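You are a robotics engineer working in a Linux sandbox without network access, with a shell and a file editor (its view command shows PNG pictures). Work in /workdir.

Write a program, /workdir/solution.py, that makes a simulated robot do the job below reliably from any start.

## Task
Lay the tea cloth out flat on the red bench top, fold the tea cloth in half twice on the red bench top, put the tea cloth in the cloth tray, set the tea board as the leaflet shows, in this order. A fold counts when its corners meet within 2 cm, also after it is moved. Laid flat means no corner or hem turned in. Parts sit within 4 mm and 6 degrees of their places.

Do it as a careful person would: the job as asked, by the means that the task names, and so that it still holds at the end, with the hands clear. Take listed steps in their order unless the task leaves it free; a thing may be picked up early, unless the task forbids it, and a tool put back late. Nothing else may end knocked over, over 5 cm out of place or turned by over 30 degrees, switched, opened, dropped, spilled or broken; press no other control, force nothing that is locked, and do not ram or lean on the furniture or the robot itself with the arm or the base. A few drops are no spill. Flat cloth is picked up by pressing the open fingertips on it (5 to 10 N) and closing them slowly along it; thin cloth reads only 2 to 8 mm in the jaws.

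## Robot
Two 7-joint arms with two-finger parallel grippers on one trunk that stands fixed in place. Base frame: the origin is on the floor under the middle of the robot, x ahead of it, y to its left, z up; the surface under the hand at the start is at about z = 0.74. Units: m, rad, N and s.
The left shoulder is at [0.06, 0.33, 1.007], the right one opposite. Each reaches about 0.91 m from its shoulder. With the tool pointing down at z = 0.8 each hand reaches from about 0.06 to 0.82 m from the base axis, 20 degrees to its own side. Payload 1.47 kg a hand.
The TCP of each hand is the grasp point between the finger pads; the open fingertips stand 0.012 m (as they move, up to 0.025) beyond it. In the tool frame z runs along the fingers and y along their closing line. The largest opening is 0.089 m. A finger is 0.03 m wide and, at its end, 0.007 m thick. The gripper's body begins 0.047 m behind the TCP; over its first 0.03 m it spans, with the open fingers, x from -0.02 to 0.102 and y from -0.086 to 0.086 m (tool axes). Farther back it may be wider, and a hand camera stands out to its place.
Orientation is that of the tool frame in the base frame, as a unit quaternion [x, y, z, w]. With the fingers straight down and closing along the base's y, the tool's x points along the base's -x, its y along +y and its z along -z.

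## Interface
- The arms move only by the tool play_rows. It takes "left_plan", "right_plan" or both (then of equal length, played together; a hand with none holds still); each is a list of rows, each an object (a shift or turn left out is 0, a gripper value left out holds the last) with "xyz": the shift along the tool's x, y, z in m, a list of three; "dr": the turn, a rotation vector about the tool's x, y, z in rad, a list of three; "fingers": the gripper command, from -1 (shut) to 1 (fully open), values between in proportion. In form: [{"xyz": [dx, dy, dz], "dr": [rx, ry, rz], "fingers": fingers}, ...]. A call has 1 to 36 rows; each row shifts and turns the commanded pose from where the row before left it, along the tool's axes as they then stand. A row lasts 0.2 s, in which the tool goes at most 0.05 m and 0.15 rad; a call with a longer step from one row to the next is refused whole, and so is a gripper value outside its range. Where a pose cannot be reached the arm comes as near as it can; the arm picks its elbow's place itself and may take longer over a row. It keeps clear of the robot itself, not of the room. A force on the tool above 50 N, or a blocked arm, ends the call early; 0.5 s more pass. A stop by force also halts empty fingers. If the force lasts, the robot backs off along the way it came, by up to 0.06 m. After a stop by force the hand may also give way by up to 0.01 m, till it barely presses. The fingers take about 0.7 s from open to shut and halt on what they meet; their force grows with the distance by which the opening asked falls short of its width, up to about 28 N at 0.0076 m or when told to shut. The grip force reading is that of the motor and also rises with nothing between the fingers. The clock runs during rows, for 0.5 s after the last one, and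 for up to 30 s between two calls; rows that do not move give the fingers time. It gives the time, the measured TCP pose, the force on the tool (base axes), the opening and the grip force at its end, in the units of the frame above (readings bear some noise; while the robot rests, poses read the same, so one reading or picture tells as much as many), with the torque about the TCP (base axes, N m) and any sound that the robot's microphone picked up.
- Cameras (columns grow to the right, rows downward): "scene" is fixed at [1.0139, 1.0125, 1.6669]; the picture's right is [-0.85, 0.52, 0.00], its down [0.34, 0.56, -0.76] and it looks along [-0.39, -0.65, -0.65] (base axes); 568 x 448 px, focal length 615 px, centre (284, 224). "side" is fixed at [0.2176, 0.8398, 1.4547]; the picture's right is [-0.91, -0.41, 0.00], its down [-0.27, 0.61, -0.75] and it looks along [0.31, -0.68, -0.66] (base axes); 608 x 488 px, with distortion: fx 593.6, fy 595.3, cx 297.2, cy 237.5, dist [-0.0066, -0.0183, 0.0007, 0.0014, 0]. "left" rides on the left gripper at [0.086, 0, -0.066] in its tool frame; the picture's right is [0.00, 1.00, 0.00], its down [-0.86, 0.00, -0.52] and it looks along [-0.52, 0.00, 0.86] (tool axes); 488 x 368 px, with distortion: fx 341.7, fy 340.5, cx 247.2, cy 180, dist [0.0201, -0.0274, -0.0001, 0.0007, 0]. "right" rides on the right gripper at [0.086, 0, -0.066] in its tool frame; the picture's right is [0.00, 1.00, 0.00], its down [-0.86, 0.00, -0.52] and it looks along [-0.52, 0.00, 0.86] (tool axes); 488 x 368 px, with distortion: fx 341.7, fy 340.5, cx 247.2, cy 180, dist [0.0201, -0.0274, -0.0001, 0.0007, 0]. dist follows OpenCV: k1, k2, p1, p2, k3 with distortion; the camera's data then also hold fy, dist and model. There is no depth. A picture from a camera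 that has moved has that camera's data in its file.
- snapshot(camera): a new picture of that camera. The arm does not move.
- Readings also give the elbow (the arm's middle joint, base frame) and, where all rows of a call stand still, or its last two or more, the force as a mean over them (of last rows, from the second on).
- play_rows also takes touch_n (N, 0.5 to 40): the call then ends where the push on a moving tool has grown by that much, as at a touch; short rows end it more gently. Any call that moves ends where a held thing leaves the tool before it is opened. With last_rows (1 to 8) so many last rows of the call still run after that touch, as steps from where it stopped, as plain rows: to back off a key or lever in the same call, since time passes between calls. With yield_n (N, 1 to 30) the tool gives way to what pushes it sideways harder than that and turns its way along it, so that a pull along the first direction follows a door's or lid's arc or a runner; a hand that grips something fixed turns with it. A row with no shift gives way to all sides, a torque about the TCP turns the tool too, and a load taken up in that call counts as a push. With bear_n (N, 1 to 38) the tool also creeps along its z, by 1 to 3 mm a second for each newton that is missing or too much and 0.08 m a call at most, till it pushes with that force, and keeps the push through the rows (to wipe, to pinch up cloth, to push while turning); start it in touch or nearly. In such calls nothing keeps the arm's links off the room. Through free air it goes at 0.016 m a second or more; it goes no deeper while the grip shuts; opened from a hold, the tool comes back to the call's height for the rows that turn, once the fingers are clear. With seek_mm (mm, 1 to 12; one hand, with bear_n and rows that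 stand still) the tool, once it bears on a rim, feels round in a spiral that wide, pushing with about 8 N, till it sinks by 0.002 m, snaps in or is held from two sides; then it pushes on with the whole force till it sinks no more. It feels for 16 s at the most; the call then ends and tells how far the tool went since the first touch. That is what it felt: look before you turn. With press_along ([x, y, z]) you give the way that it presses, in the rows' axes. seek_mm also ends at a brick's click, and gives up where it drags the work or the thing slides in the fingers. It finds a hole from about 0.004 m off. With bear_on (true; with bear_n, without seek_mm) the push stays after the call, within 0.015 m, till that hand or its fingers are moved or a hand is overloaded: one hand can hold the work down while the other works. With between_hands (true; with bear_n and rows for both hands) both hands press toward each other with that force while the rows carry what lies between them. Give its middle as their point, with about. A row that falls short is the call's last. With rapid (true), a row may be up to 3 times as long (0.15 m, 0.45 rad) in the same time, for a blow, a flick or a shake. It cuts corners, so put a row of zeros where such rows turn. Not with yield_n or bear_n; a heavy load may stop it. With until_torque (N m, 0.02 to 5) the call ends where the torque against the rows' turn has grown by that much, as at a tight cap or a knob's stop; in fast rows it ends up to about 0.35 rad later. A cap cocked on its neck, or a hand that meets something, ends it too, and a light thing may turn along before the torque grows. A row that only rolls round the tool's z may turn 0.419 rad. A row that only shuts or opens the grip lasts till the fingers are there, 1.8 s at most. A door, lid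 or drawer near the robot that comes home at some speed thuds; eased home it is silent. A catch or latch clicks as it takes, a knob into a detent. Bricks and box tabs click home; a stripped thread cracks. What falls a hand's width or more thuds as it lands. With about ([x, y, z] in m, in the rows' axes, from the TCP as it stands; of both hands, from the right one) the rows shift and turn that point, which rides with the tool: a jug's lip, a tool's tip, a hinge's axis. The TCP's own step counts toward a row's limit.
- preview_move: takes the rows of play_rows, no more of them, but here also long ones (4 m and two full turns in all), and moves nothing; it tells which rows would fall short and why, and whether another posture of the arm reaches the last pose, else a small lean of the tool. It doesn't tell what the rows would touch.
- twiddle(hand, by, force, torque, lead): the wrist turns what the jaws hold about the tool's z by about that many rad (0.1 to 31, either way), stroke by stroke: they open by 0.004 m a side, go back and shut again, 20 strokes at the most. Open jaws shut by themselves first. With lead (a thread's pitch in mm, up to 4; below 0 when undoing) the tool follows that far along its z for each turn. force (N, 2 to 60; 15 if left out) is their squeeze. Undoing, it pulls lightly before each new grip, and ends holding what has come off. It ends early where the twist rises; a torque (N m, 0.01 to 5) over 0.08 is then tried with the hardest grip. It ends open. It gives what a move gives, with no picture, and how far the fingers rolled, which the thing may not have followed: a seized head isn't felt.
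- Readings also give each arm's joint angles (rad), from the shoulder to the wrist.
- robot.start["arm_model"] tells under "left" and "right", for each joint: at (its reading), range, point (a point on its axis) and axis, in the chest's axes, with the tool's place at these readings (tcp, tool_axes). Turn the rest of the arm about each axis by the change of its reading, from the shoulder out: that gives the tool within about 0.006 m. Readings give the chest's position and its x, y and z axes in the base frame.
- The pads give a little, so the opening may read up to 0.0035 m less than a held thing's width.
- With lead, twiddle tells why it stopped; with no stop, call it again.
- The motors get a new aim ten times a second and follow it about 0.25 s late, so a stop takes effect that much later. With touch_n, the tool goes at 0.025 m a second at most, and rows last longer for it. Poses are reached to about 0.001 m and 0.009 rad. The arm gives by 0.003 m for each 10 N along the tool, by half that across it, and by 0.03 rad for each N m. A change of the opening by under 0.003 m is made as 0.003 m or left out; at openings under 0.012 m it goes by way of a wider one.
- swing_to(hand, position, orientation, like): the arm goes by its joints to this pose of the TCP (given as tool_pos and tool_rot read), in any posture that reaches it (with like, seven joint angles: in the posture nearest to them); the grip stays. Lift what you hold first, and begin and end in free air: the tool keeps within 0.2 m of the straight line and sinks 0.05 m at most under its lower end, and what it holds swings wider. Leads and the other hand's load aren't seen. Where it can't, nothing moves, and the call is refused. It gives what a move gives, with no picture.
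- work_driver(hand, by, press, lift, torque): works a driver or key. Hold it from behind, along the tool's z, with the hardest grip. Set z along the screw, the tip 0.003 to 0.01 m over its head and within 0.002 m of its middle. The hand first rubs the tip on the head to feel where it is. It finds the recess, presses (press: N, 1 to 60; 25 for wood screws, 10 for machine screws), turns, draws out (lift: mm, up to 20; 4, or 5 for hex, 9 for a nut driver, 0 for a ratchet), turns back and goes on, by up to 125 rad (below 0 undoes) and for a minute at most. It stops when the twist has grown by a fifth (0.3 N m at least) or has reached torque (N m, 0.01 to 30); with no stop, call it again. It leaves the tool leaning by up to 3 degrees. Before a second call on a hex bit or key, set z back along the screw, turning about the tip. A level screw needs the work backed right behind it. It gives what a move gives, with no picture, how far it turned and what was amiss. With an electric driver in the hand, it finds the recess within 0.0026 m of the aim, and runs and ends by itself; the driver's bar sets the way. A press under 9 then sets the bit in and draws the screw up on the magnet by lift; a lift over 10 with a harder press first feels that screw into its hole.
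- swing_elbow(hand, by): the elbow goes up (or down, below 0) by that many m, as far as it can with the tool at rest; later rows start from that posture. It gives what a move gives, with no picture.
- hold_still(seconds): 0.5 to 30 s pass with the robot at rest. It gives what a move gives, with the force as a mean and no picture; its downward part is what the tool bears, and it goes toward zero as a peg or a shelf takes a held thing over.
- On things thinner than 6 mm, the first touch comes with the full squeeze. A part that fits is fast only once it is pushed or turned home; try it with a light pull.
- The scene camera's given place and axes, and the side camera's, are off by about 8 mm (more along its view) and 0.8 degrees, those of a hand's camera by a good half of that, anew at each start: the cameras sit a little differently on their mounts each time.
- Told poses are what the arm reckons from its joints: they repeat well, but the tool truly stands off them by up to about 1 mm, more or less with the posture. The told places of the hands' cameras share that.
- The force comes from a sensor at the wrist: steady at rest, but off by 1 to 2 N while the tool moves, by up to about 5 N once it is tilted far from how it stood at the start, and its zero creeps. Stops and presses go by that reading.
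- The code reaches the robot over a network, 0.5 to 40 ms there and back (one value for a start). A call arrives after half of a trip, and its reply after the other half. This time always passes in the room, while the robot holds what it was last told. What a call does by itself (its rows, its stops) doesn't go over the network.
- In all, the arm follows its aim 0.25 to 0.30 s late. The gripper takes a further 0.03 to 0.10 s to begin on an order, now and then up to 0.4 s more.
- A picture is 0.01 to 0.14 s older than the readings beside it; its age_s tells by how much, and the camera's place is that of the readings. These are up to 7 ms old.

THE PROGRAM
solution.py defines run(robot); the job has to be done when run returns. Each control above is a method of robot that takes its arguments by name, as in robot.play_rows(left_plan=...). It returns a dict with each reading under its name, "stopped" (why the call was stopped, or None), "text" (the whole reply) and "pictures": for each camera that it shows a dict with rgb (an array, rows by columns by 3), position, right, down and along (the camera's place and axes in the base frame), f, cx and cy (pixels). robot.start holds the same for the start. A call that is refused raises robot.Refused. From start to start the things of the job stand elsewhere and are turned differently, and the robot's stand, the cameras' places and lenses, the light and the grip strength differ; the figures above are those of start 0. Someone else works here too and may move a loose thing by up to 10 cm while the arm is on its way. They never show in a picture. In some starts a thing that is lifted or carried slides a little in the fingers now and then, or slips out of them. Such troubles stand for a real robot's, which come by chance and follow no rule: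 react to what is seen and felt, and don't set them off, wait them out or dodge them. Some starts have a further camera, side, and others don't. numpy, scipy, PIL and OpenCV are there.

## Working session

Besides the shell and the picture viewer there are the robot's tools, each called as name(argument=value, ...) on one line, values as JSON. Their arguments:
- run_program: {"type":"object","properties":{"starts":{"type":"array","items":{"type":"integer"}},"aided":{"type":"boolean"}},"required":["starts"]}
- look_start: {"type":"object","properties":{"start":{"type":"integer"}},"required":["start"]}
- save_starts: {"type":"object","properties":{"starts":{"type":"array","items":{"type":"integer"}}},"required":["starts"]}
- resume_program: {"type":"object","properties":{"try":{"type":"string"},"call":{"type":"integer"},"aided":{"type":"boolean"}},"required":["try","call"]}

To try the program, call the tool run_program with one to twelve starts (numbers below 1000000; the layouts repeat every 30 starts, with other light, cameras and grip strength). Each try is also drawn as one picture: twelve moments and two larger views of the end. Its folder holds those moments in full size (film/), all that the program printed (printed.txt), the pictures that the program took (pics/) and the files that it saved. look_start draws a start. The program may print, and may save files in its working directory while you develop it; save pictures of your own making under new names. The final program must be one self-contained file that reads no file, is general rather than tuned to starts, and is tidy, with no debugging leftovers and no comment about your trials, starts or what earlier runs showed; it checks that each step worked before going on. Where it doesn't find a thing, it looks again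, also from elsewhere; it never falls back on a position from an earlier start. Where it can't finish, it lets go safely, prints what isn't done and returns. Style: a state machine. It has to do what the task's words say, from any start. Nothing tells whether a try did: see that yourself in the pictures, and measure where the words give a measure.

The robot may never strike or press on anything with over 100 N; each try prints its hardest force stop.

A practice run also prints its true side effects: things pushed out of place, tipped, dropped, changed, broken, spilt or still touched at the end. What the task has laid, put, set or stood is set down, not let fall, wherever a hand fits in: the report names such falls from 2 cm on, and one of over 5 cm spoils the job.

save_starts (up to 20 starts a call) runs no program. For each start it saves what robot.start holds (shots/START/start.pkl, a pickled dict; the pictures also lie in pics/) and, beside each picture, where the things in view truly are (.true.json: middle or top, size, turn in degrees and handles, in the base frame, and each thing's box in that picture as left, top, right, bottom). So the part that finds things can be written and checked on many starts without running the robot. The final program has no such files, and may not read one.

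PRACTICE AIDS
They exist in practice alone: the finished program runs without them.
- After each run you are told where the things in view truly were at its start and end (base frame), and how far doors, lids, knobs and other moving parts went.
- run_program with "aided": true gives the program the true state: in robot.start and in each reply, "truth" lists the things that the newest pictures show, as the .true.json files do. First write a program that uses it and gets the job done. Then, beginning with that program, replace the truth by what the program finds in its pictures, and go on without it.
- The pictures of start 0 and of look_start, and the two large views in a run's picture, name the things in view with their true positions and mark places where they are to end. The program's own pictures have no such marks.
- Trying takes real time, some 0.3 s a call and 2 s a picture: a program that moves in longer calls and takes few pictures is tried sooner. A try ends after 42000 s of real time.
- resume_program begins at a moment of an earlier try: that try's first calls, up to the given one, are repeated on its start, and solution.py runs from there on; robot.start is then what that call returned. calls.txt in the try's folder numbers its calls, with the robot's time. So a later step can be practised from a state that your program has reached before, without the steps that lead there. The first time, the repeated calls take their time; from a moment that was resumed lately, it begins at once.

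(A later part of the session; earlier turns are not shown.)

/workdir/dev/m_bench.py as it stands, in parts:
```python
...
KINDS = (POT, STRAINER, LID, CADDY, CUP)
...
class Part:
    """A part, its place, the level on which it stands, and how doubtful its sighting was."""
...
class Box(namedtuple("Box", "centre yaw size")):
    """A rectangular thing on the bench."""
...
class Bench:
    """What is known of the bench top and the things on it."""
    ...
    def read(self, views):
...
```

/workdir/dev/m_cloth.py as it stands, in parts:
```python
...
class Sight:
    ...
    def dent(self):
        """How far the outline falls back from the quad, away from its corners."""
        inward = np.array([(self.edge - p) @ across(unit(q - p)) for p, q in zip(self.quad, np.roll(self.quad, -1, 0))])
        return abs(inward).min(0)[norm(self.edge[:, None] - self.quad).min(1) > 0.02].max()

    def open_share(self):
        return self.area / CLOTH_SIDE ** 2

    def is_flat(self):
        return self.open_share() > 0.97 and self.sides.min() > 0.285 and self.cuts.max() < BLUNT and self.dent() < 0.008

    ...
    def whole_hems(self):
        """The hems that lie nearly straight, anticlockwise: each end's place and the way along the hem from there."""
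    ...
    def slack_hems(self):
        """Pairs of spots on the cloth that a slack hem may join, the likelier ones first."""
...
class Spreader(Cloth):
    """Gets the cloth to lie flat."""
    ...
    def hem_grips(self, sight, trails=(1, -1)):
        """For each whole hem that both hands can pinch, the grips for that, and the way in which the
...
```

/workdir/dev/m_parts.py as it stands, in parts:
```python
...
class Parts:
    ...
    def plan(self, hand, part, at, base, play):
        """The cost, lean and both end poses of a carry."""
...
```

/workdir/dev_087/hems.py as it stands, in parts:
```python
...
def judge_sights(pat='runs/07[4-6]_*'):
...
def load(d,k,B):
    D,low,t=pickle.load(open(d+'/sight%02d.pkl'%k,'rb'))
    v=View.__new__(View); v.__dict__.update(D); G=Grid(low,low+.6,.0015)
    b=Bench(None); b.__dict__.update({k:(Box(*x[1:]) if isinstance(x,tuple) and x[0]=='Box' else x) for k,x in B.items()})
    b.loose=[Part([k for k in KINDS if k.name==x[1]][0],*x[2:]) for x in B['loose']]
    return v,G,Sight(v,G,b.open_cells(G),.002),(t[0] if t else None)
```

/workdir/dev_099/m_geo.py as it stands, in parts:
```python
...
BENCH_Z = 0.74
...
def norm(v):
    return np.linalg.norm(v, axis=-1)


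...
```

```bash
cd /workdir/dev; cat m_job.py x_dbg.py e30.py mk.sh; cat m_view.py
```

```text
class Job:
    """The state machine. Each state is a method that returns the name of the next one."""

    STEPS = ("lay the cloth flat", "fold the cloth twice", "put the cloth in the tray", "set the tea board")
    STATES = {  # how often a state may be entered, and the state that follows if it goes wrong
        "wake": (3, "wake"), "clear": (30, "survey"), "survey": (20, "survey"), "shift_heap": (4, "survey"),
        "judge": (250, "survey"), "slide_heap": (30, "judge"), "draw_hem": (40, "judge"), "lay_anew": (40, "judge"),
        "tow": (70, "judge"), "smooth": (50, "judge"), "sweep": (40, "judge"), "turn_over": (12, "judge"),
        "take_up": (9, "judge"), "hang": (45, "judge"), "open_kite": (36, "judge"),
        "fold": (7, "judge"), "stow": (9, "survey"), "judge_tray": (10, "survey"), "set_board": (50, "survey")}
    MEANS = {  # from how large a share of the cloth on which means are tried in turn, while none gets it further
        0.8: "smooth tow tow sweep smooth tow sweep turn_over smooth lay_anew tow sweep",
        0.6: "tow lay_anew tow tow lay_anew turn_over draw_hem lay_anew",
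        0.0: "lay_anew draw_hem lay_anew draw_hem lay_anew draw_hem lay_anew"}

    def __init__(self, robot):
        self.arms = Arms(robot)
        self.bench = Bench(self.arms)
        self.parts = Parts(self.arms, self.bench)
        self.spreader = Spreader(self.arms, self.bench)
        self.folder = Folder(self.arms, self.bench)
        self.done, self.tries = 0, Counter()
        self.cloth_at = self.sight = self.holder = self.length = None
        self.start_afresh(0.0)

    def start_afresh(self, share):
        """Forgets which means were tried, as the cloth lies in a new way."""
        self.best_share, self.lately, self.towed = share, Counter(), []

    def work(self):
        state = "wake"
        state = dbg(restore, self, state)
        while state:
            dbg(enter, self, state)
            most, fallback = self.STATES[state]
            self.tries[state] += 1
            self.lately[state] += 1
            if self.tries[state] > most:
                break
            try:
                state = getattr(self, state)()
            except (Trouble, ValueError) as trouble:
                print("%s: %s" % (state, trouble))
                dbg(trouble_log, self, trouble)
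                self.let_go()
                state = fallback
        self.let_go()
        if self.done < len(self.STEPS):
            print("Not done: " + ", ".join(self.STEPS[self.done:]))

    def let_go(self):
        """Frees both hands and takes them to their places of rest."""
        for _ in range(3):
            try:
                if self.bench.zone is not None:
                    self.spreader.let_go()
                self.arms.park(HANDS)
                return
            except Trouble as trouble:
                dbg(log, "TROUBLE in let_go", trouble)
                print("letting go: %s" % trouble)
                self.arms.untangle()

    def wake(self):
        for hand in HANDS:
            self.arms.swing(hand, HOME[hand])
        self.bench.survey()
        self.bench.calibrate()
        self.bench.choose_zone()
        dbg(log, "zone", self.bench.zone, "near", self.bench.near, "far", self.bench.far, "parts", len(self.bench.loose))
        return "clear"

    def survey(self):
        self.bench.survey()
        return "set_board" if self.done >= 3 else "clear"

    def clear(self):
        """Moves one part out of the way of the cloth."""
        bench = self.bench

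        def cost(places):
            return (norm(places - part.at) + 0.4 * (reach("left", places) > 0.68) + 9 * (bench.tray.distance(places) < 0.1)
                    + np.where(bench.out_of_way(places) > 0.012, 0, np.inf))

        blocking = sorted((part for part in bench.loose if bench.out_of_way(part.at) < 0), key=lambda part: -bench.out_of_way(part.at))
        for part in blocking:
            if self.parts.move_aside(part, cost):
                return "clear"
        for hand in HANDS:
            self.parts.retire(hand)
        self.cloth_at = bench.heap_middle()
        if self.cloth_at is None:
            return "judge_tray"
        bench.clutter &= ~bench.heap
        hidden = len(bench.loose) < len(SEATS) and not self.tries["judge"] and not self.tries["shift_heap"]
        return "shift_heap" if hidden or blocking and self.tries["shift_heap"] < 3 else "judge"

    def shift_heap(self):
        """Takes the cloth off parts that it hides or hems in."""
        sight = self.spreader.look("left", self.cloth_at, 0.45)
        self.arms.park(["left"])
        self.spreader.shift_heap(sight)
        return "survey"

    def judge(self):
        """Looks how the cloth lies, and picks the means to get it flat."""
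        sight = self.sight = self.spreader.look("left", self.cloth_at, 0.53)
        self.arms.park(["left"])
        self.cloth_at, share = sight.centre, sight.open_share()
        if sight.is_stack():
            return "stow" if self.done == 2 else "take_up"
        if not self.best_share - 0.2 < share < self.best_share + 0.03:
            self.start_afresh(share)
        if norm(sight.centre - self.bench.zone) > TOW_RANGE + 0.02 and self.lately["slide_heap"] < 2:
            return "slide_heap"
        self.done = int(sight.is_flat())
        if self.done:
            return "fold" if share > 0.99 or self.lately["smooth"] > 1 else "smooth"
        sharp = share > 0.8 and sight.cuts.max() < BLUNT and self.lately["smooth"] < 2
        barred = {"smooth": sight.cuts.max() > 0.07, "tow": sharp, "sweep": sharp or sight.cuts.max() > 0.07,
                  "lay_anew": not self.spreader.hem_grips(sight), "turn_over": not self.spreader.hem_grips(sight, [-1])}
        due = Counter()
        for state in next(means for least, means in self.MEANS.items() if share > least).split():
            due[state] += 1
            if self.lately[state] < due[state] and not barred.get(state):
                return state
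        return "take_up"

    def slide_heap(self):
        if self.spreader.slide_heap(self.sight):
            self.cloth_at = self.bench.zone
        return "judge"

    def draw_hem(self):
        if self.spreader.draw_hem(self.sight, self.lately["draw_hem"] - 1):
            self.cloth_at = self.bench.zone
        return "judge"

    def tow(self):
        way = self.spreader.tow(self.sight, self.towed)
        if way is not None:
            self.towed.append(way)
            self.cloth_at = self.bench.zone
        return "judge"

    def take_up(self):
        self.start_afresh(0.0)
        self.done, self.length, self.cloth_at = 0, 0.0, self.bench.zone
        self.holder = self.spreader.take_up(self.sight, 2.4 * self.tries["take_up"])
        return "hang"

    def hang(self):
        """Passes the cloth from hand to hand by its lowest tip, till it hangs from a corner."""
        tip = self.spreader.hanging_tip(self.holder, 0.43 if self.length else 0.35)
        self.length = -tip[2]
        if self.length > 0.315:
            return "open_kite"
        if self.lately["hang"] > 4:
            raise Trouble("the cloth does not come to hang from a corner")
        self.holder = self.spreader.take_tip(self.holder, tip)
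        return "hang"

    def open_kite(self):
        before = self.lately["open_kite"] - 1
        if before == 3:
            raise Trouble("the cloth does not open from this corner")
        opened = self.spreader.open_kite(self.holder, self.length, PI * (before % 2), 0.1 if before < 2 else 0)
        return "judge" if opened else "open_kite"

    def lay_anew(self):
        self.cloth_at = self.bench.zone
        options = self.spreader.hem_grips(self.sight)
        self.spreader.lay_anew(*options[(self.lately["lay_anew"] - 1) % len(options)])
        return "judge"

    def turn_over(self):
        self.start_afresh(0.0)
        self.cloth_at = self.bench.zone
        self.spreader.turn_over(self.spreader.hem_grips(self.sight, [-1])[0][0])
        return "judge"

    def smooth(self):
        self.spreader.smooth(self.sight, False)
        return "judge"

    def sweep(self):
        self.spreader.smooth(self.sight, True)
        return "judge"

    def fold(self):
        self.start_afresh(0.0)
        self.cloth_at = self.folder.fold_second(self.folder.fold_first(self.sight))
        sight = self.folder.look("left", self.cloth_at, 0.35, 0.008)
        dbg(corner_shots, self, sight, "bench")
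        if not sight.is_stack():
            raise Trouble("the folds are not clean")
        self.done = 2
        return "stow"

    def stow(self):
        """Draws the folded cloth into the tray, unless a part has to be moved out of its way first."""
        bench = self.bench
        bench.find_tray()
        sight = self.folder.look("left", self.cloth_at, 0.35, 0.008)
        self.cloth_at = sight.centre
        if not sight.is_stack():
            raise Trouble("the folds are not clean")
        tail, edge = sight.middles[np.argsort(sight.middles[:, 0])[[0, -1]]]
        bench.track = bench.tow_track(tail, angle_of(edge - tail), 10)
        if self.lately["stow"] == 1 and any(bench.off_track(part.at) < -0.02 for part in bench.loose):
            self.arms.park(["left"])
            return "survey"
        self.folder.stow(edge, *bench.track)
        return "judge_tray"

    def judge_tray(self):
        """Looks whether the cloth lies in the tray as it was folded; if not, it is taken out again."""
        tray = self.bench.tray
        self.sight = self.folder.look("left", tray.centre, 0.35, 0.013, tray)
        dbg(corner_shots, self, self.sight, "tray")
        self.arms.park(["left"])
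        if self.done < 2 or not self.sight.is_stack() or tray.distance(self.sight.edge).max() > 0:
            return "take_up"
        self.done = 3
        return "survey"

    def set_board(self):
        """Checks the board, and brings the next part of the leaflet nearer to it or sets it."""
        bench = self.bench
        view = self.parts.review_board()
        seat = next((seat for seat in SEATS if seat not in bench.seated), None)
        if seat is None:
            self.done = 4
            return None
        bench.loose = [part for part in bench.loose if not part.base]
        bench.loose += self.parts.strays(view, seat)
        parts = sorted((part for part in bench.loose if part.kind is seat.kind), key=lambda part: (-part.base, norm(part.at - bench.board.centre)))
        if not parts:
            raise Trouble("the %s is not in view" % seat.kind.name)
        if not self.parts.bring_near(parts[0], seat):
            self.parts.seat(parts[0], seat)
        return "set_board"
NAME = {'tasting cup': 'cup', 'brewing pot': 'pot', 'tea strainer': 'strainer', 'pot lid': 'lid', 'leaf caddy': 'caddy'}
def dbg(f, *args): return f(*args)
def save_o(im):
    save_o.n += 1; cv2.imwrite('o%02d.png' % save_o.n, im)
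save_o.n = 0
def cl(a):
    t = truth(a.shot, 'tea cloth')
    if t: log('   cloth', np.array(t[0]['own_corners']).tolist(), 'open', t[0]['lies_open'], 'top', t[0]['top_z'])
    return np.array(t[0]['own_corners']) if t else None
def st(a, tag, hs=HANDS):
    l = a.last
    log('  ', tag, *[f"| {h[0]} {a.tip(h)} w{l[h+'_width']}" for h in hs], (l['stopped'] or '')[:20])
def scene(a):
    a.shot = a.robot.snapshot(camera='scene'); return cl(a)
def true_part(a, kind, at):
    T = [t for t in a.shot.get('truth', []) if NAME.get(t['name']) == kind.name]
    return min(T, key=lambda t: norm(np.array(t['centre'][:2]) - at)) if T else None
def part_error(a, part, tag, fresh=False):
    if fresh: save_o(a.view('left' if a.pose('left')[2] < 1 else 'right').rgb[..., ::-1])
    t = true_part(a, part.kind, part.at)
    if not fresh and (not t or norm(part.at - t['centre'][:2]) < 0.002): return
    log(' ', part.kind.name, part.at, tag, t and (np.round(1000 * (part.at - t['centre'][:2]), 1), t['tilt'], t['foot_top_z']), 't', a.last['time'])
def held_error(a, part, at):
    v = a.view('left'); t = true_part(a, part.kind, at); save_o(v.rgb[..., ::-1])
    pickle.dump((v.__dict__, part.kind.name, at, a.pose('left'), a.shot.get('truth')), open('held%02d.pkl' % save_o.n, 'wb'))
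    log('   held', t and (np.round(1000 * (t['centre'][:2] - at), 1), t['tilt'], t['foot_top_z']), 'q', np.round(a.last['left_joint angles'], 1))
def show_sight(self, v, s, G):
    a = self.arms; t = truth(a.shot, 'tea cloth'); C = np.array(t[0]['own_corners']) if t else None
    pickle.dump((v.__dict__, G.low, t), open('sight%02d.pkl' % (save_o.n + 1), 'wb'))
    im = v.plan(G, BENCH_Z + 0.002)[0][::-1, ::-1, ::-1].copy()
    def px(p): return tuple(np.round(np.array(G.shape) - 1 - (p[:2] - G.low) / G.cell).astype(int)[::-1].tolist())
    for k in s.corners:
        for e, l in k.hems: cv2.line(im, px(k.at), px(k.at + e * l), (0, 255, 0) if k.skew < 0.22 else (255, 128, 0), 1)
    if C is not None:
        for k, q in enumerate(C): cv2.circle(im, px(q), 4, (0, 255, 255), 1); cv2.putText(im, str(k), px(q + 0.005), 0, 0.5, (0, 255, 255), 1)
        t = truth(a.shot, 'tea cloth')[0]
        cv2.putText(im, 'open %.2f top %.3f A %.2f' % (t['lies_open'], t['top_z'], s.area / .295 ** 2), (5, 390), 0, 0.6, (0, 255, 255), 1)
    mm = lambda x: np.round(1000 * np.asarray(x)).astype(int)
    save_o(im); log('  o%d' % save_o.n, 'sides', mm(s.sides), 'area %.3f' % (s.area / .295 ** 2), 'cuts', mm(s.cuts), 'dent', mm(s.dent()), 'true', C is not None and (t['lies_open'], mm(norm(C - np.roll(C, 1, 0))), mm(norm(C[:2] - C[2:]))))
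    if C is not None and norm(C - C[0]).max() < 0.08: spread(a, '     ')
def check_tip(self, views, tip):
    a = self.arms; t = truth(a.shot, 'tea cloth'); C = np.array(t[0]['own_corners']) if t else None
    check_tip.n += 1
    pickle.dump(([(v.__dict__, p) for v, p in views], tip, C, self.bench.zone), open('tip%d.pkl' % check_tip.n, 'wb'))
    if C is None or tip is None: return tip
    p = views[-1][1]; C = (C - hung_at(p, np.zeros(3))) @ Rot.from_euler('z', p[3]).as_matrix(); c = C[np.argmin(norm(C - tip))]; log('tip', tip, 'err', tip - c, 'depths', np.sort(-C[:, 2]))
    return tip
check_tip.n = 0
def pick_pairs(self, sight, pairs, skip):
    t = truth(self.arms.shot, 'tea cloth') if hasattr(self.arms, 'shot') else None
    if not t: return pairs
    C = np.array(t[0]['own_corners'])[:, :2]
    log('pairs', skip, [['%d/%d' % (np.argmin(norm(C - c)), 1000 * norm(C - c).min()) for c in p] for p in pairs])
    return pairs
def stow_depth(d): return d
def fold_path(path, length): return path
def variant():
    f = '/workdir/dev/variant.txt'; n = int(open(f).read())
    if 'runs' in os.getcwd(): open(f, 'w').write(str(n + 1))
    log('variant', n); return n
def spread(a, tag=''):
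    t = truth(a.shot, 'tea cloth')
    if not t: return log(tag, 'not seen')
    C = np.array(t[0]['own_corners']); D = C[:, None] - C[None]
    log(tag, 'max2d %.0f max3d %.0f' % (1000 * norm(D[..., :2]).max(), 1000 * norm(D).max()), np.round(1000 * (C - [*C.mean(0)[:2], .74])).astype(int).tolist(), 'top', t[0]['top_z'])
def side_shot(a, h, tag=''):
    v = a.view(h); spread(a, tag); save_o(cv2.resize(v.rgb[:300, 60:428, ::-1], (400, 326)))
def top_shot(a, h, p, tag='', d=0.3):
    a.move({h: view_pose(above(p, 0), d, PI, hand=h)}, width=OPEN); v = a.view(h); spread(a, tag)
    G = Grid(np.asarray(p) - 0.13, np.asarray(p) + 0.13, 0.0008); im = v.plan(G, BENCH_Z + 0.005)[0][::-1, ::-1, ::-1].copy()
    for t in truth(a.shot, 'tea cloth'):
        for k, q in enumerate(np.array(t['own_corners'])):
            q = v.ground(v.project(q), BENCH_Z + 0.005); px = tuple(np.round(np.array(G.shape) - 1 - (q[:2] - G.low) / G.cell).astype(int)[::-1].tolist())
            cv2.circle(im, px, 2, (0, 255, 255), -1); cv2.putText(im, str(k), (px[0] + 3, px[1] - 3), 0, 0.4, (0, 255, 255), 1)
    save_o(im); return v
def scene_spread(a, tag):
    a.shot = a.robot.snapshot(camera='scene'); spread(a, tag)
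def trouble_log(job, e):
    a = job.arms; log('TROUBLE', e, a.pose('left')[:3], a.pose('right')[:3], 'call', a.robot.n)
    if not isinstance(e, Trouble):
        import traceback; log(traceback.format_exc()[-700:])
def save_board(P, v):
    pickle.dump((v.__dict__, tuple(P.bench.board), P.arms.shot.get('truth')), open('board%02d.pkl' % len(P.bench.seated), 'wb'))
def corner_shots(job, sight, tag):
    a = job.arms; t = truth(a.shot, 'tea cloth')
    if not t or not CORNER_SHOTS: return
    C = np.array(t[0]['own_corners']); c = sight.quad[np.argmin(norm(sight.quad - C.mean(0)[:2]))]; out = []
    for turn in (0, 0.6, -0.6):
        yaw = angle_of(sight.centre - c) + turn; p = view_pose(above(c, 0.008), 0.17, yaw, -0.2 if turn else 0.3)
        if in_reach('left', p) and job.bench.gaps([p], OPEN)[0] > 0.02:
            a.move({'left': [a.pose('left') * [1, 1, 0, 1, 1, 1] + [0, 0, 1, 0, 0, 0], p * [1, 1, 0, 1, 1, 1] + [0, 0, 1, 0, 0, 0], p]}); v = a.view('left'); out.append((v.__dict__, truth(a.shot, 'tea cloth')))
    a.move({'left': a.pose('left') * [1, 1, 0, 1, 1, 1] + [0, 0, 1.03, 0, 0, 0]})
    pickle.dump((out, sight.quad, C), open('corner_%s%02d.pkl' % (tag, save_o.n), 'wb'))
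class Counted:
    """Counts the calls, so that the log names resume points."""
    def __init__(self, robot): self.robot, self.start, self.Refused, self.n = robot, robot.start, robot.Refused, 0
    def __getattr__(self, name):
        def call(**k):
            self.n += 1
            r = getattr(self.robot, name)(**k)
            if 'right_elbow' in r and r['right_elbow'][1] < -0.47: log('ELBOW', self.n, np.array(r['right_elbow']), np.array(r['right_joint angles'][:3]), np.array(r['right_tool_pos']))
            return r
        return call
def flat_state(x):
    if isinstance(x, Part): return ('Part', x.kind.name, x.at, x.base)
    if isinstance(x, Box): return ('Box',) + tuple(x)
    if isinstance(x, list): return [flat_state(y) for y in x]
    if isinstance(x, dict): return {SEATS.index(k): flat_state(y) for k, y in x.items()}
    return x
def full_state(x):
    if isinstance(x, list): return [full_state(y) for y in x]
    if isinstance(x, dict): return {SEATS[k]: full_state(y) for k, y in x.items()}
    if isinstance(x, tuple) and not isinstance(x[0], str): return x
    if isinstance(x, tuple) and x[0] == 'Part': return Part([k for k in KINDS if k.name == x[1]][0], *x[2:])
    if isinstance(x, tuple) and x[0] == 'Box': return Box(*x[1:])
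    return x
def enter(job, state):
    import time
    a = job.arms; log('>', state, 'call', a.robot.n, 't', a.last['time'], 'wall', int(time.time() - enter.t0))
    keep = {k: v for k, v in job.__dict__.items() if isinstance(v, (str, int, float, np.ndarray, dict))}
    pickle.dump((state, a.robot.n, a.mounts, a.rest, {k: flat_state(v) for k, v in job.bench.__dict__.items() if k != 'arms'}, keep), open('state%.1f.pkl' % a.last['time'], 'wb'))
    if state in STOP_AT or a.last['time'] - enter.__dict__.setdefault('s0', a.last['time']) > CAP: raise SystemExit
import time, glob
enter.t0 = time.time(); log('clock', time.strftime('%H:%M:%S'))
def restore(job, state):
    t = job.arms.last['time']
    if t < 1: return state
    F = sorted(glob.glob('/workdir/runs/*_start%d/state*.pkl' % START), key=lambda f: (round(abs(float(f.split('state')[-1][:-4]) - t), 1), f))
    state, job.arms.robot.n, job.arms.mounts, job.arms.rest, B, keep = pickle.load(open(F[0], 'rb')); log('restored', F[0], t)
    job.bench.__dict__.update({k: full_state(v) for k, v in B.items()}); job.__dict__.update(keep); job.tries = Counter(take_up=1); job.lately = Counter(); job.bench.seated = job.bench.seated or {}; job.bench.__dict__.setdefault('track', job.bench.tow_track(job.bench.fold + [-0.129, 0.074], 0, 1))
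    global STOP_AT; STOP_AT = RESUMED_STOP
    return RESUME.get(state, state)
def run(robot):
    try: Job(Counted(robot)).work()
    except SystemExit: pass
    except Exception:
        import traceback; log(traceback.format_exc()[-900:])
def stow_profile(to_go, h, l): return h, l
def stow_moves(self, poses, to_go): self.arms.move({'left': poses[1:]}, step=0.02)
def right_shot(a, p, tag, yaw=1.0, d=0.3):
    a.move({'right': view_pose(above(p, 0.01), d, yaw, -0.45, 'right')}, width=OPEN); v = a.view('right'); spread(a, tag)
    c = v.project(above(p, 0.01)).astype(int).clip([130, 100], [358, 268]); save_o(cv2.resize(v.rgb[c[1] - 100:c[1] + 100, c[0] - 130:c[0] + 130, ::-1], (520, 400), interpolation=cv2.INTER_CUBIC))
def tow_sides(b): return range(4)
STOP_AT, RESUME, CAP, CORNER_SHOTS, RESUMED_STOP = (), {'fold': 'judge'}, 1150, False, ('survey', 'take_up')
#!/bin/bash
cd /workdir/dev; cat head.py m_geo.py m_arm.py m_view.py m_bench.py m_parts.py m_cloth.py m_job.py x_dbg.py "$@" > ../solution.py; python3 -m py_compile ../solution.py && rm -rf ../__pycache__
python3 /workdir/dev/names.py
class View:
    """One picture of a hand's camera, with its geometry."""

    def __init__(self, picture, width, mount=np.zeros(6)):
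        self.rgb = picture["rgb"]
        self.told = np.array(picture["position"], float), np.array([picture["right"], picture["down"], picture["along"]], float).T
        self.seat(mount)
        self.K = np.array([[picture["f"], 0, picture["cx"]], [0, picture.get("fy", picture["f"]), picture["cy"]], [0, 0, 1.0]])
        self.dist = np.array(picture.get("dist", np.zeros(5)), float)
        self.clear = np.full(self.rgb.shape[:2], 255, np.uint8)
        end = tip_length(width) + 0.003
        for side in (-1, 1):
            box = [[x, side * (width / 2 + y), z] for x in (-0.018, 0.018)
                   for y, z in ((-0.003, end), (0.011, end), (-0.003, -0.05), (0.034, -0.05))]
            outline = self.pixels((np.array(box) - CAMERA_AT) @ CAMERA_AXES)
            cv2.fillConvexPoly(self.clear, cv2.convexHull(outline.astype(np.int32)), 0)

    def tints(self):
        """Green over red, blue over green, and brightness, as logarithms less those of the bench."""
        level = np.log(cv2.GaussianBlur(self.rgb.astype(np.float32), (0, 0), 0.8) + 6)
        layers = level[..., 1] - level[..., 0], level[..., 2] - level[..., 1], level.mean(-1)
        seen = self.clear > 0
        bench = seen & (layers[0] < np.percentile(layers[0][seen], 10) + 0.15)
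        return np.dstack([layer - np.median(layer[bench]) for layer in layers])

    def seat(self, mount):
        """Corrects the told place of the camera by a shift and a turn in its own axes."""
        eye, axes = self.told
        self.eye, self.axes = eye + axes @ mount[:3], axes @ Rot.from_rotvec(mount[3:]).as_matrix()
        return self

    def hide(self, centres, radii):
        """Marks what lies behind these balls as not shown."""
        seen = (centres - self.eye) @ self.axes
        for spot, pixel, radius in zip(seen, self.pixels(seen), radii):
            if spot[2] > 0.03 and norm(spot[:2]) < 1.1 * spot[2] + radius:
                size = self.K[0, 0] * radius * norm(spot) / spot[2] ** 2
                cv2.circle(self.clear, tuple(int(v) for v in pixel), int(size), 0, -1)

    def pixels(self, seen):
        depth = np.maximum(seen[..., 2], 1e-3)
        x, y = seen[..., 0] / depth, seen[..., 1] / depth
        r = np.minimum(x * x + y * y, 1.2)
        k1, k2, p1, p2, k3 = self.dist
        gain = 1 + r * (k1 + r * (k2 + r * k3))
        u = x * gain + 2 * p1 * x * y + p2 * (r + 2 * x * x)
        v = y * gain + p1 * (r + 2 * y * y) + 2 * p2 * x * y
        return np.stack([self.K[0, 0] * u + self.K[0, 2], self.K[1, 1] * v + self.K[1, 2]], -1)

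    def project(self, points):
        return self.pixels((np.asarray(points, float) - self.eye) @ self.axes)

    def ground(self, pixels, z):
        """Where the rays through the pixels meet the level z."""
        pixels = np.asarray(pixels, float)
        flat = cv2.undistortPoints(pixels.reshape(-1, 1, 2), self.K, self.dist).reshape(-1, 2)
        rays = np.c_[flat, np.ones(len(flat))] @ self.axes.T
        return (self.eye + rays * ((z - self.eye[2]) / rays[:, 2])[:, None]).reshape(pixels.shape[:-1] + (3,))

    def plan(self, grid, z, image=None):
        """The picture drawn onto a level grid, and which cells it shows."""
        pixels = self.project(np.dstack([grid.points(), np.full(grid.shape, z)])).astype(np.float32)
        return (cv2.remap(self.rgb if image is None else image, pixels, None, cv2.INTER_LINEAR),
                cv2.remap(self.clear, pixels, None, cv2.INTER_NEAREST) > 0)


class Grid:
    """Square cells over a part of the bench; rows run along x and columns along y."""

    def __init__(self, low, high, cell):
        self.low, self.cell = np.asarray(low, float), cell
        self.shape = tuple(np.ceil((np.asarray(high) - self.low) / cell).astype(int))

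    def points(self):
        return self.low + self.cell * np.moveaxis(np.indices(self.shape), 0, -1)

    def polygon(self, corners):
        index = np.rint(16 * (np.asarray(corners)[:, ::-1] - self.low[::-1]) / self.cell).astype(np.int32)
        return cv2.fillPoly(np.zeros(self.shape, np.uint8), [index], 1, shift=4) > 0

    def sample(self, image, points, outside=0.0):
        index = (np.asarray(points, float)[..., :2] - self.low) / self.cell
        values = ndimage.map_coordinates(image, index.reshape(-1, 2).T, output=np.float32, order=1, cval=outside)
        return values.reshape(index.shape[:-1])


def largest(mask):
    labels, count = ndimage.label(mask)
    return labels == 1 + np.argmax(np.bincount(labels.ravel())[1:]) if count else mask


def falls(profiles, offsets):
    """The offset at which each profile falls most steeply."""
    slope = -np.gradient(profiles, axis=1)
    weights = np.maximum(slope - 0.6 * slope.max(1, keepdims=True), 0) + 1e-9
    return (weights * offsets).sum(1) / weights.sum(1)


def lookup(image, pixels):
    index = np.moveaxis(np.rint(pixels).astype(int), -1, 0)
    return image[index[1].clip(0, image.shape[0] - 1), index[0].clip(0, image.shape[1] - 1)]
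```

```bash
cd /workdir/dev; cat mock3.py lib.py hems.py seq.sh pics.sh; ./mk.sh e30.py; cd ..; time python3 dev/mock3.py -q 107 120 121 2>&1 | tail -40
```

```text
"""kinematic mock of the whole job with real survey data and a drawn cloth: catches exceptions, hand gaps and reach"""
import sys,pickle,os,time,inspect; sys.path.insert(0,'/workdir'); sys.path.insert(0,'/workdir/dev')
os.makedirs('/tmp/mock',exist_ok=True)
import numpy as np,cv2
start=pickle.load(open('/workdir/shots/0/start.pkl','rb')); os.chdir('/tmp/mock')
import solution as S
from scipy.spatial.transform import Rotation as Rot
QUIET='-q' in sys.argv
L0=S.log
if QUIET: S.log=lambda *a: L0(*a) if str(a[0]).startswith(('TROUBLE','stow','zone','Trace','SHORT')) or 'Error' in str(a[0]) else None
def load(path):
    D,T=pickle.load(open(path,'rb')); out=[]
    for tag,h,d,p,tr in D:
        v=S.View.__new__(S.View); v.__dict__.update(d); v.tag=tag; out.append(v)
    return out,T
def stack(): 
    f=sys._getframe(); n=[]
    while f: n.append(f.f_code.co_name); f=f.f_back
    return n
class Robot:
    class Refused(Exception): pass
    def __init__(s): s.start=dict(start); s.r=dict(s.start); s.r['left_joint angles']=s.r['right_joint angles']=[0]*7; s.n=0; s.told=set(); s.hangs=0; s.judged=0
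    def rep(s,**k): s.n+=1; return dict(s.r,stopped=None,text='',**k)
    def warn(s,tag,*a):
        key=(tag,[n for n in stack() if n not in ('stack','warn','play_rows','play2','nudge','call','play','move','shift')][0])
        if key not in s.told: s.told.add(key); print('  ',*key,*a)
    def play_rows(s,left_plan=None,right_plan=None,**o):
        assert not(left_plan and right_plan) or len(left_plan)==len(right_plan)
        part='take' in stack()
        if 'lower' in stack() and o.get('touch_n') and abs(np.sum([r['xyz'] for r in left_plan or right_plan],0)[2])>.015:
            h='left' if left_plan else 'right'; s.play2(left_plan,right_plan,part); s.r[h+'_tool_pos']=s.r[h+'_tool_pos']+[0,0,.025]; return dict(s.rep(),stopped='touch')
        return s.play2(left_plan,right_plan,part)
    def play2(s,left_plan,right_plan,part):
        for i in range(len(left_plan or right_plan)):
            assert i<36
            for h,P in(('left',left_plan),('right',right_plan)):
                if not P: continue
                r=P[i]; R=Rot.from_quat(s.r[h+'_tool_rot']); assert S.norm(r.get('xyz',[0]))<=.0501 and S.norm(r.get('dr',[0]))<=.1501,r
                s.r[h+'_tool_pos']=np.array(s.r[h+'_tool_pos'])+R.apply(r.get('xyz',[0,0,0]))
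                s.r[h+'_tool_rot']=(R*Rot.from_rotvec(r.get('dr',[0,0,0]))).as_quat()
                if 'fingers' in r:
                    w=(r['fingers']+1)/2*.089; s.r[h+'_width']=w if w>0 else s.r[h+'_width']-.021 if part else .004 if 'squeeze_edge' in stack() else .0024
            a=S.Arms(s); a.last=s.r; g=S.arm_gap({h:a.pose(h) for h in S.HANDS})
            if g<0.0: s.warn('GAP',round(g,3),a.pose('left'),a.pose('right'))
            for h in S.HANDS:
                p=a.pose(h); d=S.wrist_distance(h,p)
                if d>.655 or d<.15: s.warn('REACH '+h,round(d,3),p)
                if abs(S.twist(h,p,p[3]))>2.8: s.warn('TWIST '+h,round(S.twist(h,p,p[3]),2),p)
                b=Robot.job.bench
                if b.zone is not None and not part and p[2]<1.0 and not {'carry','let_go','lower','seat','take_up'}&set(stack()):
                    sh=S.hand_shape(s.r[h+'_width']); C=p[:3]+sh[:,:3]@S.rotation(p).T; cl=b.clutter; b.clutter=cl&False; D,H=b.surroundings(C); b.clutter=cl
                    G=np.hypot(np.maximum(D,0),np.maximum(C[:,2:]-.74-H,0))-sh[:,3:]
                    if G.min()<0 and 'stow' not in stack(): s.warn('HIT '+h,round(G.min(),3),'height',H[np.argmin(G.min(0))],p)
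        s.r['time']+=.2*(i+1)+.5
        return s.rep()
    def swing_to(s,hand,position,orientation,like=None): s.r[hand+'_tool_pos']=position; s.r[hand+'_tool_rot']=orientation; return s.rep()
    def hold_still(s,seconds): s.r['time']+=seconds; return s.rep()
    def snapshot(s,camera):
        if camera=='scene': return dict(truth=[])
        N=stack(); b=Robot.job.bench
        if 'squeeze_edge' in N: return dict(pictures={camera:dict(start['pictures'][camera],rgb=np.zeros((368,488,3),np.uint8)+np.uint8([130,60,55]))},truth=[])
        if not {'look','hanging_tip','find_tray'}&set(N): return dict(pictures={camera:start['pictures'][camera]},truth=[])
        R=Rot.from_quat(s.r[camera+'_tool_rot']).as_matrix(); A=R@S.CAMERA_AXES; o=S.OTHER[camera]
        pic=dict(start['pictures'][camera],right=A[:,0],down=A[:,1],along=A[:,2],position=s.r[camera+'_tool_pos']+R@S.CAMERA_AT)
        im=np.zeros((368,488,3),np.uint8)+np.uint8([130,60,55]); v=S.View(dict(pic,rgb=im),.089); p=np.array(s.r[o+'_tool_pos']); col=(210,180,150)
        def rect(c,a,b_,yaw=0): return np.c_[c+S.turned(np.array([[a*i,b_*j] for i,j in((1,1),(1,-1),(-1,-1),(-1,1))])/2,yaw),np.full(4,.742)]
        if 'hanging_tip' in N:
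            s.hangs+=1; L=.25 if s.hangs<9 else .41; Ro=Rot.from_quat(s.r[o+'_tool_rot']).as_matrix()
            P=p+np.array([[0,0,0],[.02,.01,L],[.05,0,L-.06],[-.05,0,L-.06],[0,.05,L-.06],[0,-.05,L-.06]])@Ro.T
        elif 'find_tray' in N: P=rect(b.tray.centre,.21,.21,b.tray.yaw); col=(160,92,72)
        elif 'judge_tray' in N: P=rect(b.tray.centre,.148,.148)
        elif 'side_corner' in N: P=rect(p[:2]+[.145,-S.SIDE[o]*.145],.29,.29)
        elif 'judge' in N or 'shift_heap' in N:
            s.judged+='judge' in N; P=rect(Robot.job.cloth_at,.15,.15) if s.judged<2 else rect(b.zone,*[(.2,.29),(.2,.29),(.2,.29),(.27,.29),(.27,.29),(.27,.29),(.297,.297)][min(s.judged-2,6)],.1)
        elif 'loose_corners' in N: P=rect(b.fold-[.056,0],.146,.297)
        elif 'stow' in N or 'fold' in N: P=rect(b.tray.centre if s.r['left_tool_pos'][1]>b.zone[1]+.2 else Robot.job.cloth_at,.148,.148)
        else: P=rect(b.zone,.295,.295)
        cv2.fillConvexPoly(im,cv2.convexHull((16*v.project(P)).astype(np.int32)),col,cv2.LINE_AA,4)
        return dict(pictures={camera:dict(pic,rgb=im)},truth=[])
init=S.Job.__init__
def keep(j,r): init(j,r); Robot.job=j
S.Job.__init__=keep; read=S.Bench.read; outline=S.Bench.outline; fp=S.find_parts; S.tip_from_views=lambda V,c: np.array([.01,0,-.25 if Robot.job.tries['hang']<2 else -.39]); S.held_error=S.side_shot=lambda *a:None
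for n in [a for a in sys.argv[1:] if a[0]!='-']:
    V,T=load(f'/workdir/runs/071_start{n}/data.pkl'); t0=time.time(); sv=[v for v in V if v.tag=='survey']; print('==',n)
    S.Bench.read=lambda b,views: read(b,sv) if b.zone is None else setattr(b,'clutter',b.clutter&False) if Robot.job.done>2 else setattr(b,'clutter',Robot.clutter.copy()); S.Bench.outline=lambda b,views: outline(b,sv)
    def cal(b):
        B=[v for v in V if v.tag=='board']; Robot.clutter=b.clutter.copy()
        if B: b.board=max((b.board,b.board._replace(yaw=S.wrap(b.board.yaw+S.PI))),key=lambda x:S.recess_darkness(B[0],x).sum())
    S.Bench.calibrate=cal; S.fit_board=lambda v,b,m,c:(b,m); S.save_board=lambda *a:None; S.Parts.strays=lambda *a:[]
    S.find_parts=lambda v,base=0: fp(v,base) if hasattr(v,'tag') else [S.Part(p.kind,p.at) for p in Robot.job.bench.loose+list(Robot.job.bench.seated.values())]
    r=Robot(); S.run(r); print(n,'calls',r.n,'time %.0f cpu %.0f'%(r.r['time'],time.time()-t0),Robot.job.tries)
import sys,json,glob,pickle,cv2,numpy as np
sys.path.insert(0,'/workdir/dev'); from mont import mont
def src(*edits):
    s=''.join(open('/workdir/dev/'+f).read() for f in 'head.py m_geo.py m_arm.py m_view.py m_bench.py m_parts.py m_cloth.py m_job.py'.split())
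    for a,b in edits:
        assert a in s,a; s=s.replace(a,b)
    return s+'\ndef dbg(*a): pass\n'
def pic(f):
    d=json.load(open(f[:-4]+'.json')); d['rgb']=cv2.imread(f)[...,::-1].copy(); return d
import sys,re; sys.path.insert(0,'/workdir/dev'); from lib import *
exec(src())
def judge_sights(pat='runs/07[4-6]_*'):
    for d in sorted(glob.glob(pat)):
        last=None; st=sorted(glob.glob(d+'/state*.pkl'),key=lambda f:float(f.split('state')[-1][:-4]))
        if not os.path.exists(d+'/log.txt') or len(st)<2: continue
        B=pickle.load(open(st[-1],'rb'))[4]
        for l in open(d+'/log.txt'):
            if l.startswith('>'): last=l.split()[1]
            m=re.match(r'\s+o(\d+) sides',l)
            if m and last=='judge' and os.path.exists(d+'/sight%02d.pkl'%int(m[1])): yield d,int(m[1]),B
def load(d,k,B):
    D,low,t=pickle.load(open(d+'/sight%02d.pkl'%k,'rb'))
    v=View.__new__(View); v.__dict__.update(D); G=Grid(low,low+.6,.0015)
    b=Bench(None); b.__dict__.update({k:(Box(*x[1:]) if isinstance(x,tuple) and x[0]=='Box' else x) for k,x in B.items()})
    b.loose=[Part([k for k in KINDS if k.name==x[1]][0],*x[2:]) for x in B['loose']]
    return v,G,Sight(v,G,b.open_cells(G),.002),(t[0] if t else None)
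#!/bin/bash
# seq.sh PREFIX : compact state sequence of each run
cd /workdir; python3 - $1 <<'Q'
import sys,glob,re
for d in sorted(glob.glob('runs/%s_*'%sys.argv[1])):
    out=[];wall=0;last=None
    for l in open(d+'/log.txt'):
        if l.startswith('>'):
            w=l.split(); wall=w[-1]; s=w[1]
            k={'judge':'','clear':'c','hang':'h','take_up':'UP','open_kite':'K','lay_anew':'A','smooth':'S','draw_hem':'D','slide_heap':'sl','tow':'t','set_board':'b','wake':''}.get(s,s)
            if k: out.append(k+('@'+w[3] if s in('fold','stow','turn_over') else ''))
            last=s
        elif l.startswith('TROUBLE'): out.append('!'+('' if 'let_go' in l else '('+' '.join(l.split()[2:5])+')'))
        elif last=='judge' and ' sides ' in l:
            m=re.search(r'(o\d+) .*area +([\d.]+).*true \(?([\w.]+)',l); out.append('[%s %s]'%(m[1],m[3]))
        elif 'max2d' in l and l.startswith('   '): out.append('<'+l.split()[1]+'>')
        elif l.startswith('zone'): out.append(l.strip()[4:].split('parts')[0])
    print(d[-3:],'wall',wall,' '.join(out).replace('c c','cc').replace('c c','cc').replace('h h','hh').replace('h h','hh'))
Q
#!/bin/bash
# pics.sh cols scale RUN:first-last ... : montage of o*.png
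cd /workdir; python3 - "$@" <<'Q'
import sys,glob,os,numpy as np; sys.path.insert(0,'/workdir/dev'); from mont import mont
cols=int(sys.argv[1]); F=[];L=[]
for a in sys.argv[3:]:
    r,n=a.split(':'); p,s=r.split('.'); d=glob.glob('runs/%s_start%s*'%(p,s))[0]; N=[]
    for x in n.split(','):
        x=[int(y) for y in x.split('-')]; N+=range(x[0],x[-1]+1)
    for k in N:
        f=d+'/o%02d.png'%k
        if os.path.exists(f): F.append(f); L.append('%s o%d'%(s,k))
mont(F,'view/a.png',cols,float(sys.argv[2]),L)
Q
clock 04:14:05
== 107
zone [.525 .   ] near .325 far .76 parts 8
   REACH left slide_jaws 0.656 [ 0.795  0.407  0.776  2.15   0.036 -0.044]
107 calls 623 time 1022 cpu 17 Counter({'set_board': 15, 'judge': 8, 'clear': 5, 'tow': 4, 'hang': 2, 'smooth': 2, 'wake': 1, 'take_up': 1, 'open_kite': 1, 'fold': 1, 'stow': 1, 'judge_tray': 1, 'survey': 1})
== 120
zone [.525 .   ] near .325 far .82 parts 8
120 calls 642 time 1055 cpu 17 Counter({'set_board': 15, 'judge': 8, 'clear': 6, 'tow': 4, 'hang': 2, 'smooth': 2, 'wake': 1, 'take_up': 1, 'open_kite': 1, 'fold': 1, 'stow': 1, 'judge_tray': 1, 'survey': 1})
== 121
zone [.48 .  ] near .275 far .8 parts 8
121 calls 605 time 1002 cpu 18 Counter({'set_board': 12, 'clear': 8, 'judge': 8, 'tow': 4, 'hang': 2, 'smooth': 2, 'wake': 1, 'take_up': 1, 'open_kite': 1, 'fold': 1, 'stow': 1, 'judge_tray': 1, 'survey': 1})
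real	0m52.827s
user	0m50.113s
sys	0m1.016s
```

```bash
cd /workdir; cat > dev/chk1.py <<'Q'
import sys; sys.path.insert(0,'/workdir/dev')
exec(open('/workdir/dev/hems.py').read())
from multiprocessing import Pool
def one(a):
    d,k,B=a
    try: v,G,s,t=load(d,k,B)
    except Exception as e: return None
    if not t: return None
    C=np.array(t['own_corners']); wh=s.whole_hems(); sl=s.slack_hems()
    def who(p): 
        dd=norm(C[:,:2]-p); return int(dd.argmin()),int(1000*dd.min())
    return dict(d=d[5:],k=k,share=s.open_share(),open=t['lies_open'],flat=s.is_flat(),cuts=s.cuts,sides=s.sides,dent=s.dent(),ts=norm(C-np.roll(C,1,0)),td=norm(C[:2]-C[2:]),wh=[[who(e[0]) for e in h] for h in wh],sl=[[who(e) for e in p] for p in sl[:3]])
A=list(judge_sights('runs/08[3-7]_*'))
print(len(A))
with Pool(4) as P: R=[r for r in P.map(one,A) if r]
pickle.dump(R,open('/tmp/chk1.pkl','wb'))
for r in R:
    if r['share']>.95: print(r['d'],r['k'],'%.3f'%r['share'],r['open'],r['flat'],(r['cuts']*1000).round().astype(int),(r['sides']*1000).astype(int),int(r['dent']*1000),'true',(r['ts']*1000).astype(int),(r['td']*1000).astype(int),len(r['wh']))
Q
nproc; time python3 dev/chk1.py
```

```text
2
320
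083_start241 17 0.981 0.96 True [10  7  8  8] [293 293 288 286] 3 true [283 289 290 287] [400 412] 4
083_start245 7 0.955 0.95 False [ 3  8  5 12] [283 288 293 283] 15 true [274 283 290 251] [415 359] 3
083_start245 8 0.950 0.95 False [ 2  7  5 17] [294 283 279 289] 17 true [273 289 282 252] [399 375] 4
083_start245 9 0.985 0.98 False [ 3  5  4 14] [294 292 289 289] 14 true [273 294 292 257] [411 377] 4
083_start245 10 0.973 0.96 False [ 3  7  7 14] [291 292 286 288] 14 true [271 293 289 255] [405 377] 4
083_start245 13 0.952 0.95 False [17  3  9  4] [288 294 286 278] 15 true [273 289 284 253] [400 376] 4
083_start245 14 0.993 0.99 False [14  4  4  5] [291 296 293 289] 14 true [275 295 291 257] [414 375] 4
083_start245 15 0.958 0.95 False [15  4  8  4] [289 294 286 279] 14 true [272 294 283 254] [407 371] 4
083_start245 16 0.974 0.97 False [14  3  5  4] [288 294 291 286] 14 true [274 293 290 252] [408 375] 4
083_start247 11 0.967 0.97 False [4 2 5 6] [303 293 266 294] 7 true [286 297 294 236] [413 371] 4
083_start247 15 0.962 0.96 False [5 3 5 9] [299 290 270 297] 8 true [285 294 289 237] [415 364] 4
083_start247 17 0.951 0.95 False [5 2 5 5] [297 288 267 293] 6 true [285 293 290 237] [408 371] 4
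083_start250 8 0.968 0.96 False [5 5 5 4] [291 283 283 296] 4 true [294 294 281 286] [398 419] 4
083_start250 9 0.995 0.99 True [2 7 2 3] [291 292 293 293] 2 true [295 292 292 293] [417 412] 4
083_start251 14 0.979 0.97 True [6 3 4 2] [286 287 291 294] 3 true [294 290 286 296] [412 412] 4
083_start255 6 0.984 0.97 False [5 8 4 8] [299 288 283 295] 7 true [290 295 296 269] [407 406] 4
083_start255 7 0.967 0.96 False [2 1 5 7] [286 292 285 289] 3 true [291 292 291 286] [402 418] 4
083_start255 8 1.009 1.0 True [5 3 7 6] [293 294 294 294] 2 true [295 296 295 293] [417 418] 4
083_start261 5 0.986 0.98 True [0 4 6 4] [294 287 287 294] 5 true [295 294 287 297] [412 417] 4
087_start270 16 0.958 0.95 False [1 7 1 4] [281 293 283 290] 5 true [288 292 292 287] [400 418] 4
087_start270 17 0.986 0.98 True [4 5 7 2] [289 290 292 290] 2 true [294 294 294 294] [420 411] 4
087_start273 8 0.980 0.97 True [6 7 4 4] [285 294 292 288] 3 true [293 285 287 294] [419 400] 4
087_start274 12 0.970 0.97 False [2 4 8 5] [299 290 275 293] 10 true [282 295 295 238] [415 367] 4
087_start274 13 0.973 0.97 False [4 4 8 6] [304 288 277 290] 9 true [283 295 295 238] [414 369] 4
087_start274 14 0.977 0.97 False [3 5 8 4] [298 295 274 295] 9 true [283 295 296 238] [413 370] 4
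087_start274 17 0.956 0.96 False [-1  4 12 10] [292 288 279 294] 14 true [273 290 292 234] [413 352] 4
087_start274 18 0.963 0.97 False [-1 12 17  7] [295 283 287 292] 18 true [266 292 296 242] [411 359] 4
087_start274 19 0.971 0.97 False [-1  3 14  8] [298 289 283 290] 15 true [272 292 294 237] [411 358] 4
087_start276 6 0.951 0.95 False [3 5 4 5] [284 278 285 294] 12 true [281 291 293 287] [408 406] 4
087_start276 7 0.999 0.99 True [4 5 4 2] [293 288 294 296] 2 true [298 293 296 291] [414 418] 4
087_start278 5 0.971 0.96 False [4 3 6 3] [281 294 293 284] 4 true [289 285 295 296] [422 401] 4
087_start278 6 1.009 1.0 True [5 1 6 1] [294 295 294 293] 2 true [295 293 295 296] [417 416] 4
087_start283 5 0.960 0.95 False [6 4 5 2] [285 293 286 283] 3 true [293 285 292 292] [420 401] 4
087_start283 6 1.006 1.0 True [5 4 4 2] [293 294 293 295] 2 true [298 293 295 296] [417 418] 4
087_start284 13 0.986 0.97 True [8 3 1 5] [288 294 292 291] 3 true [293 289 284 286] [407 407] 4
087_start287 6 0.984 0.98 False [0 4 4 7] [293 294 290 287] 9 true [291 290 290 267] [416 388] 4
087_start287 7 0.977 0.98 True [4 6 4 5] [295 287 288 288] 2 true [295 288 291 293] [408 417] 4
087_start290 7 0.962 0.96 False [2 4 3 3] [290 282 294 285] 6 true [290 281 294 289] [418 398] 4
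087_start290 8 1.001 0.99 True [5 5 3 2] [293 291 293 294] 3 true [297 291 291 294] [419 412] 4
real	0m24.151s
user	0m34.079s
sys	0m12.363s
```

```bash
cd /workdir; cat > /tmp/c2.py <<'Q'
import pickle,numpy as np
R=pickle.load(open('/tmp/chk1.pkl','rb'))
def ok(p,t=35): return p[0][1]<t and p[1][1]<t and (p[0][0]-p[1][0])%2==1
for lo,hi in((0,.45),(.45,.6),(.6,.8),(.8,.95),(.95,2)):
    Q=[r for r in R if lo<r['share']<=hi]
    W=[r for r in Q if r['wh']]
    S=[r for r in Q if r['sl']]
    print(lo,hi,len(Q),'with whole',len(W),'first ok',sum(ok(r['wh'][0]) for r in W),'ok60',sum(ok(r['wh'][0],60) for r in W),'| slack',len(S),'first ok',sum(ok(r['sl'][0],45) for r in S),'any of 3',sum(any(ok(p,45) for p in r['sl']) for r in S))
Q
python3 /tmp/c2.py
cat > dev/chk2.py <<'Q'
import sys; sys.path.insert(0,'/workdir/dev')
exec(open('/workdir/dev/hems.py').read())
A=list(judge_sights('runs/087_*')); out=[]
import random; random.seed(1); random.shuffle(A)
for d,k,B in A:
    v,G,s,t=load(d,k,B)
    if not .4<s.open_share()<.95: continue
    b=Bench(None); b.__dict__.update({k:(Box(*x[1:]) if isinstance(x,tuple) and x[0]=='Box' else x) for k,x in B.items()})
    b.loose=[Part([k for k in KINDS if k.name==x[1]][0],*x[2:]) for x in B['loose']]
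    sp=Spreader(None,b); g=sp.hem_grips(s)
    im=v.plan(G,BENCH_Z+.002)[0][::-1,::-1,::-1].copy()
    def px(p): return tuple(np.round(np.array(G.shape) - 1 - (p[:2] - G.low) / G.cell).astype(int)[::-1].tolist())
    for n,(grips,trail) in enumerate(g[:2]):
        for h,(p,w,y) in grips.items():
            c=(0,255,0) if n==0 else (255,200,0)
            cv2.circle(im,px(p),4,c,-1); cv2.line(im,px(p),px(p+w*.06),c,2); cv2.putText(im,h[0]+'%+d'%trail,px(p),0,.5,(0,0,0),2)
    for p in s.slack_hems()[:1]:
        for q in p: cv2.circle(im,px(q),7,(255,0,255),1)
    if t:
        for q in np.array(t['own_corners']): cv2.circle(im,px(q),3,(0,255,255),1)
    cv2.putText(im,'%s %d %.2f'%(d[-3:],k,s.open_share()),(5,20),0,.6,(255,255,255),1); out.append(im[30:370,30:370])
    if len(out)==20: break
cv2.imwrite('view/a.png',np.vstack([np.hstack(out[i:i+5]) for i in range(0,20,5)]))
Q
python3 dev/chk2.py
```

```text
0 0.45 123 with whole 17 first ok 11 ok60 12 | slack 121 first ok 80 any of 3 96
0.45 0.6 42 with whole 32 first ok 28 ok60 29 | slack 42 first ok 35 any of 3 39
0.6 0.8 41 with whole 40 first ok 34 ok60 40 | slack 41 first ok 40 any of 3 41
0.8 0.95 75 with whole 74 first ok 74 ok60 74 | slack 75 first ok 74 any of 3 74
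0.95 2 39 with whole 39 first ok 39 ok60 39 | slack 39 first ok 39 any of 3 39Traceback (most recent call last):
  File "/workdir/dev/chk2.py", line 10, in <module>
    sp=Spreader(None,b); g=sp.hem_grips(s)
                           ~~~~~~~~~~~~^^^
  File "<string>", line 1664, in hem_grips
  File "<string>", line 1302, in grip_yaw
  File "<string>", line 1299, in cost
  File "<string>", line 705, in surroundings
AttributeError: 'tuple' object has no attribute 'at'
```

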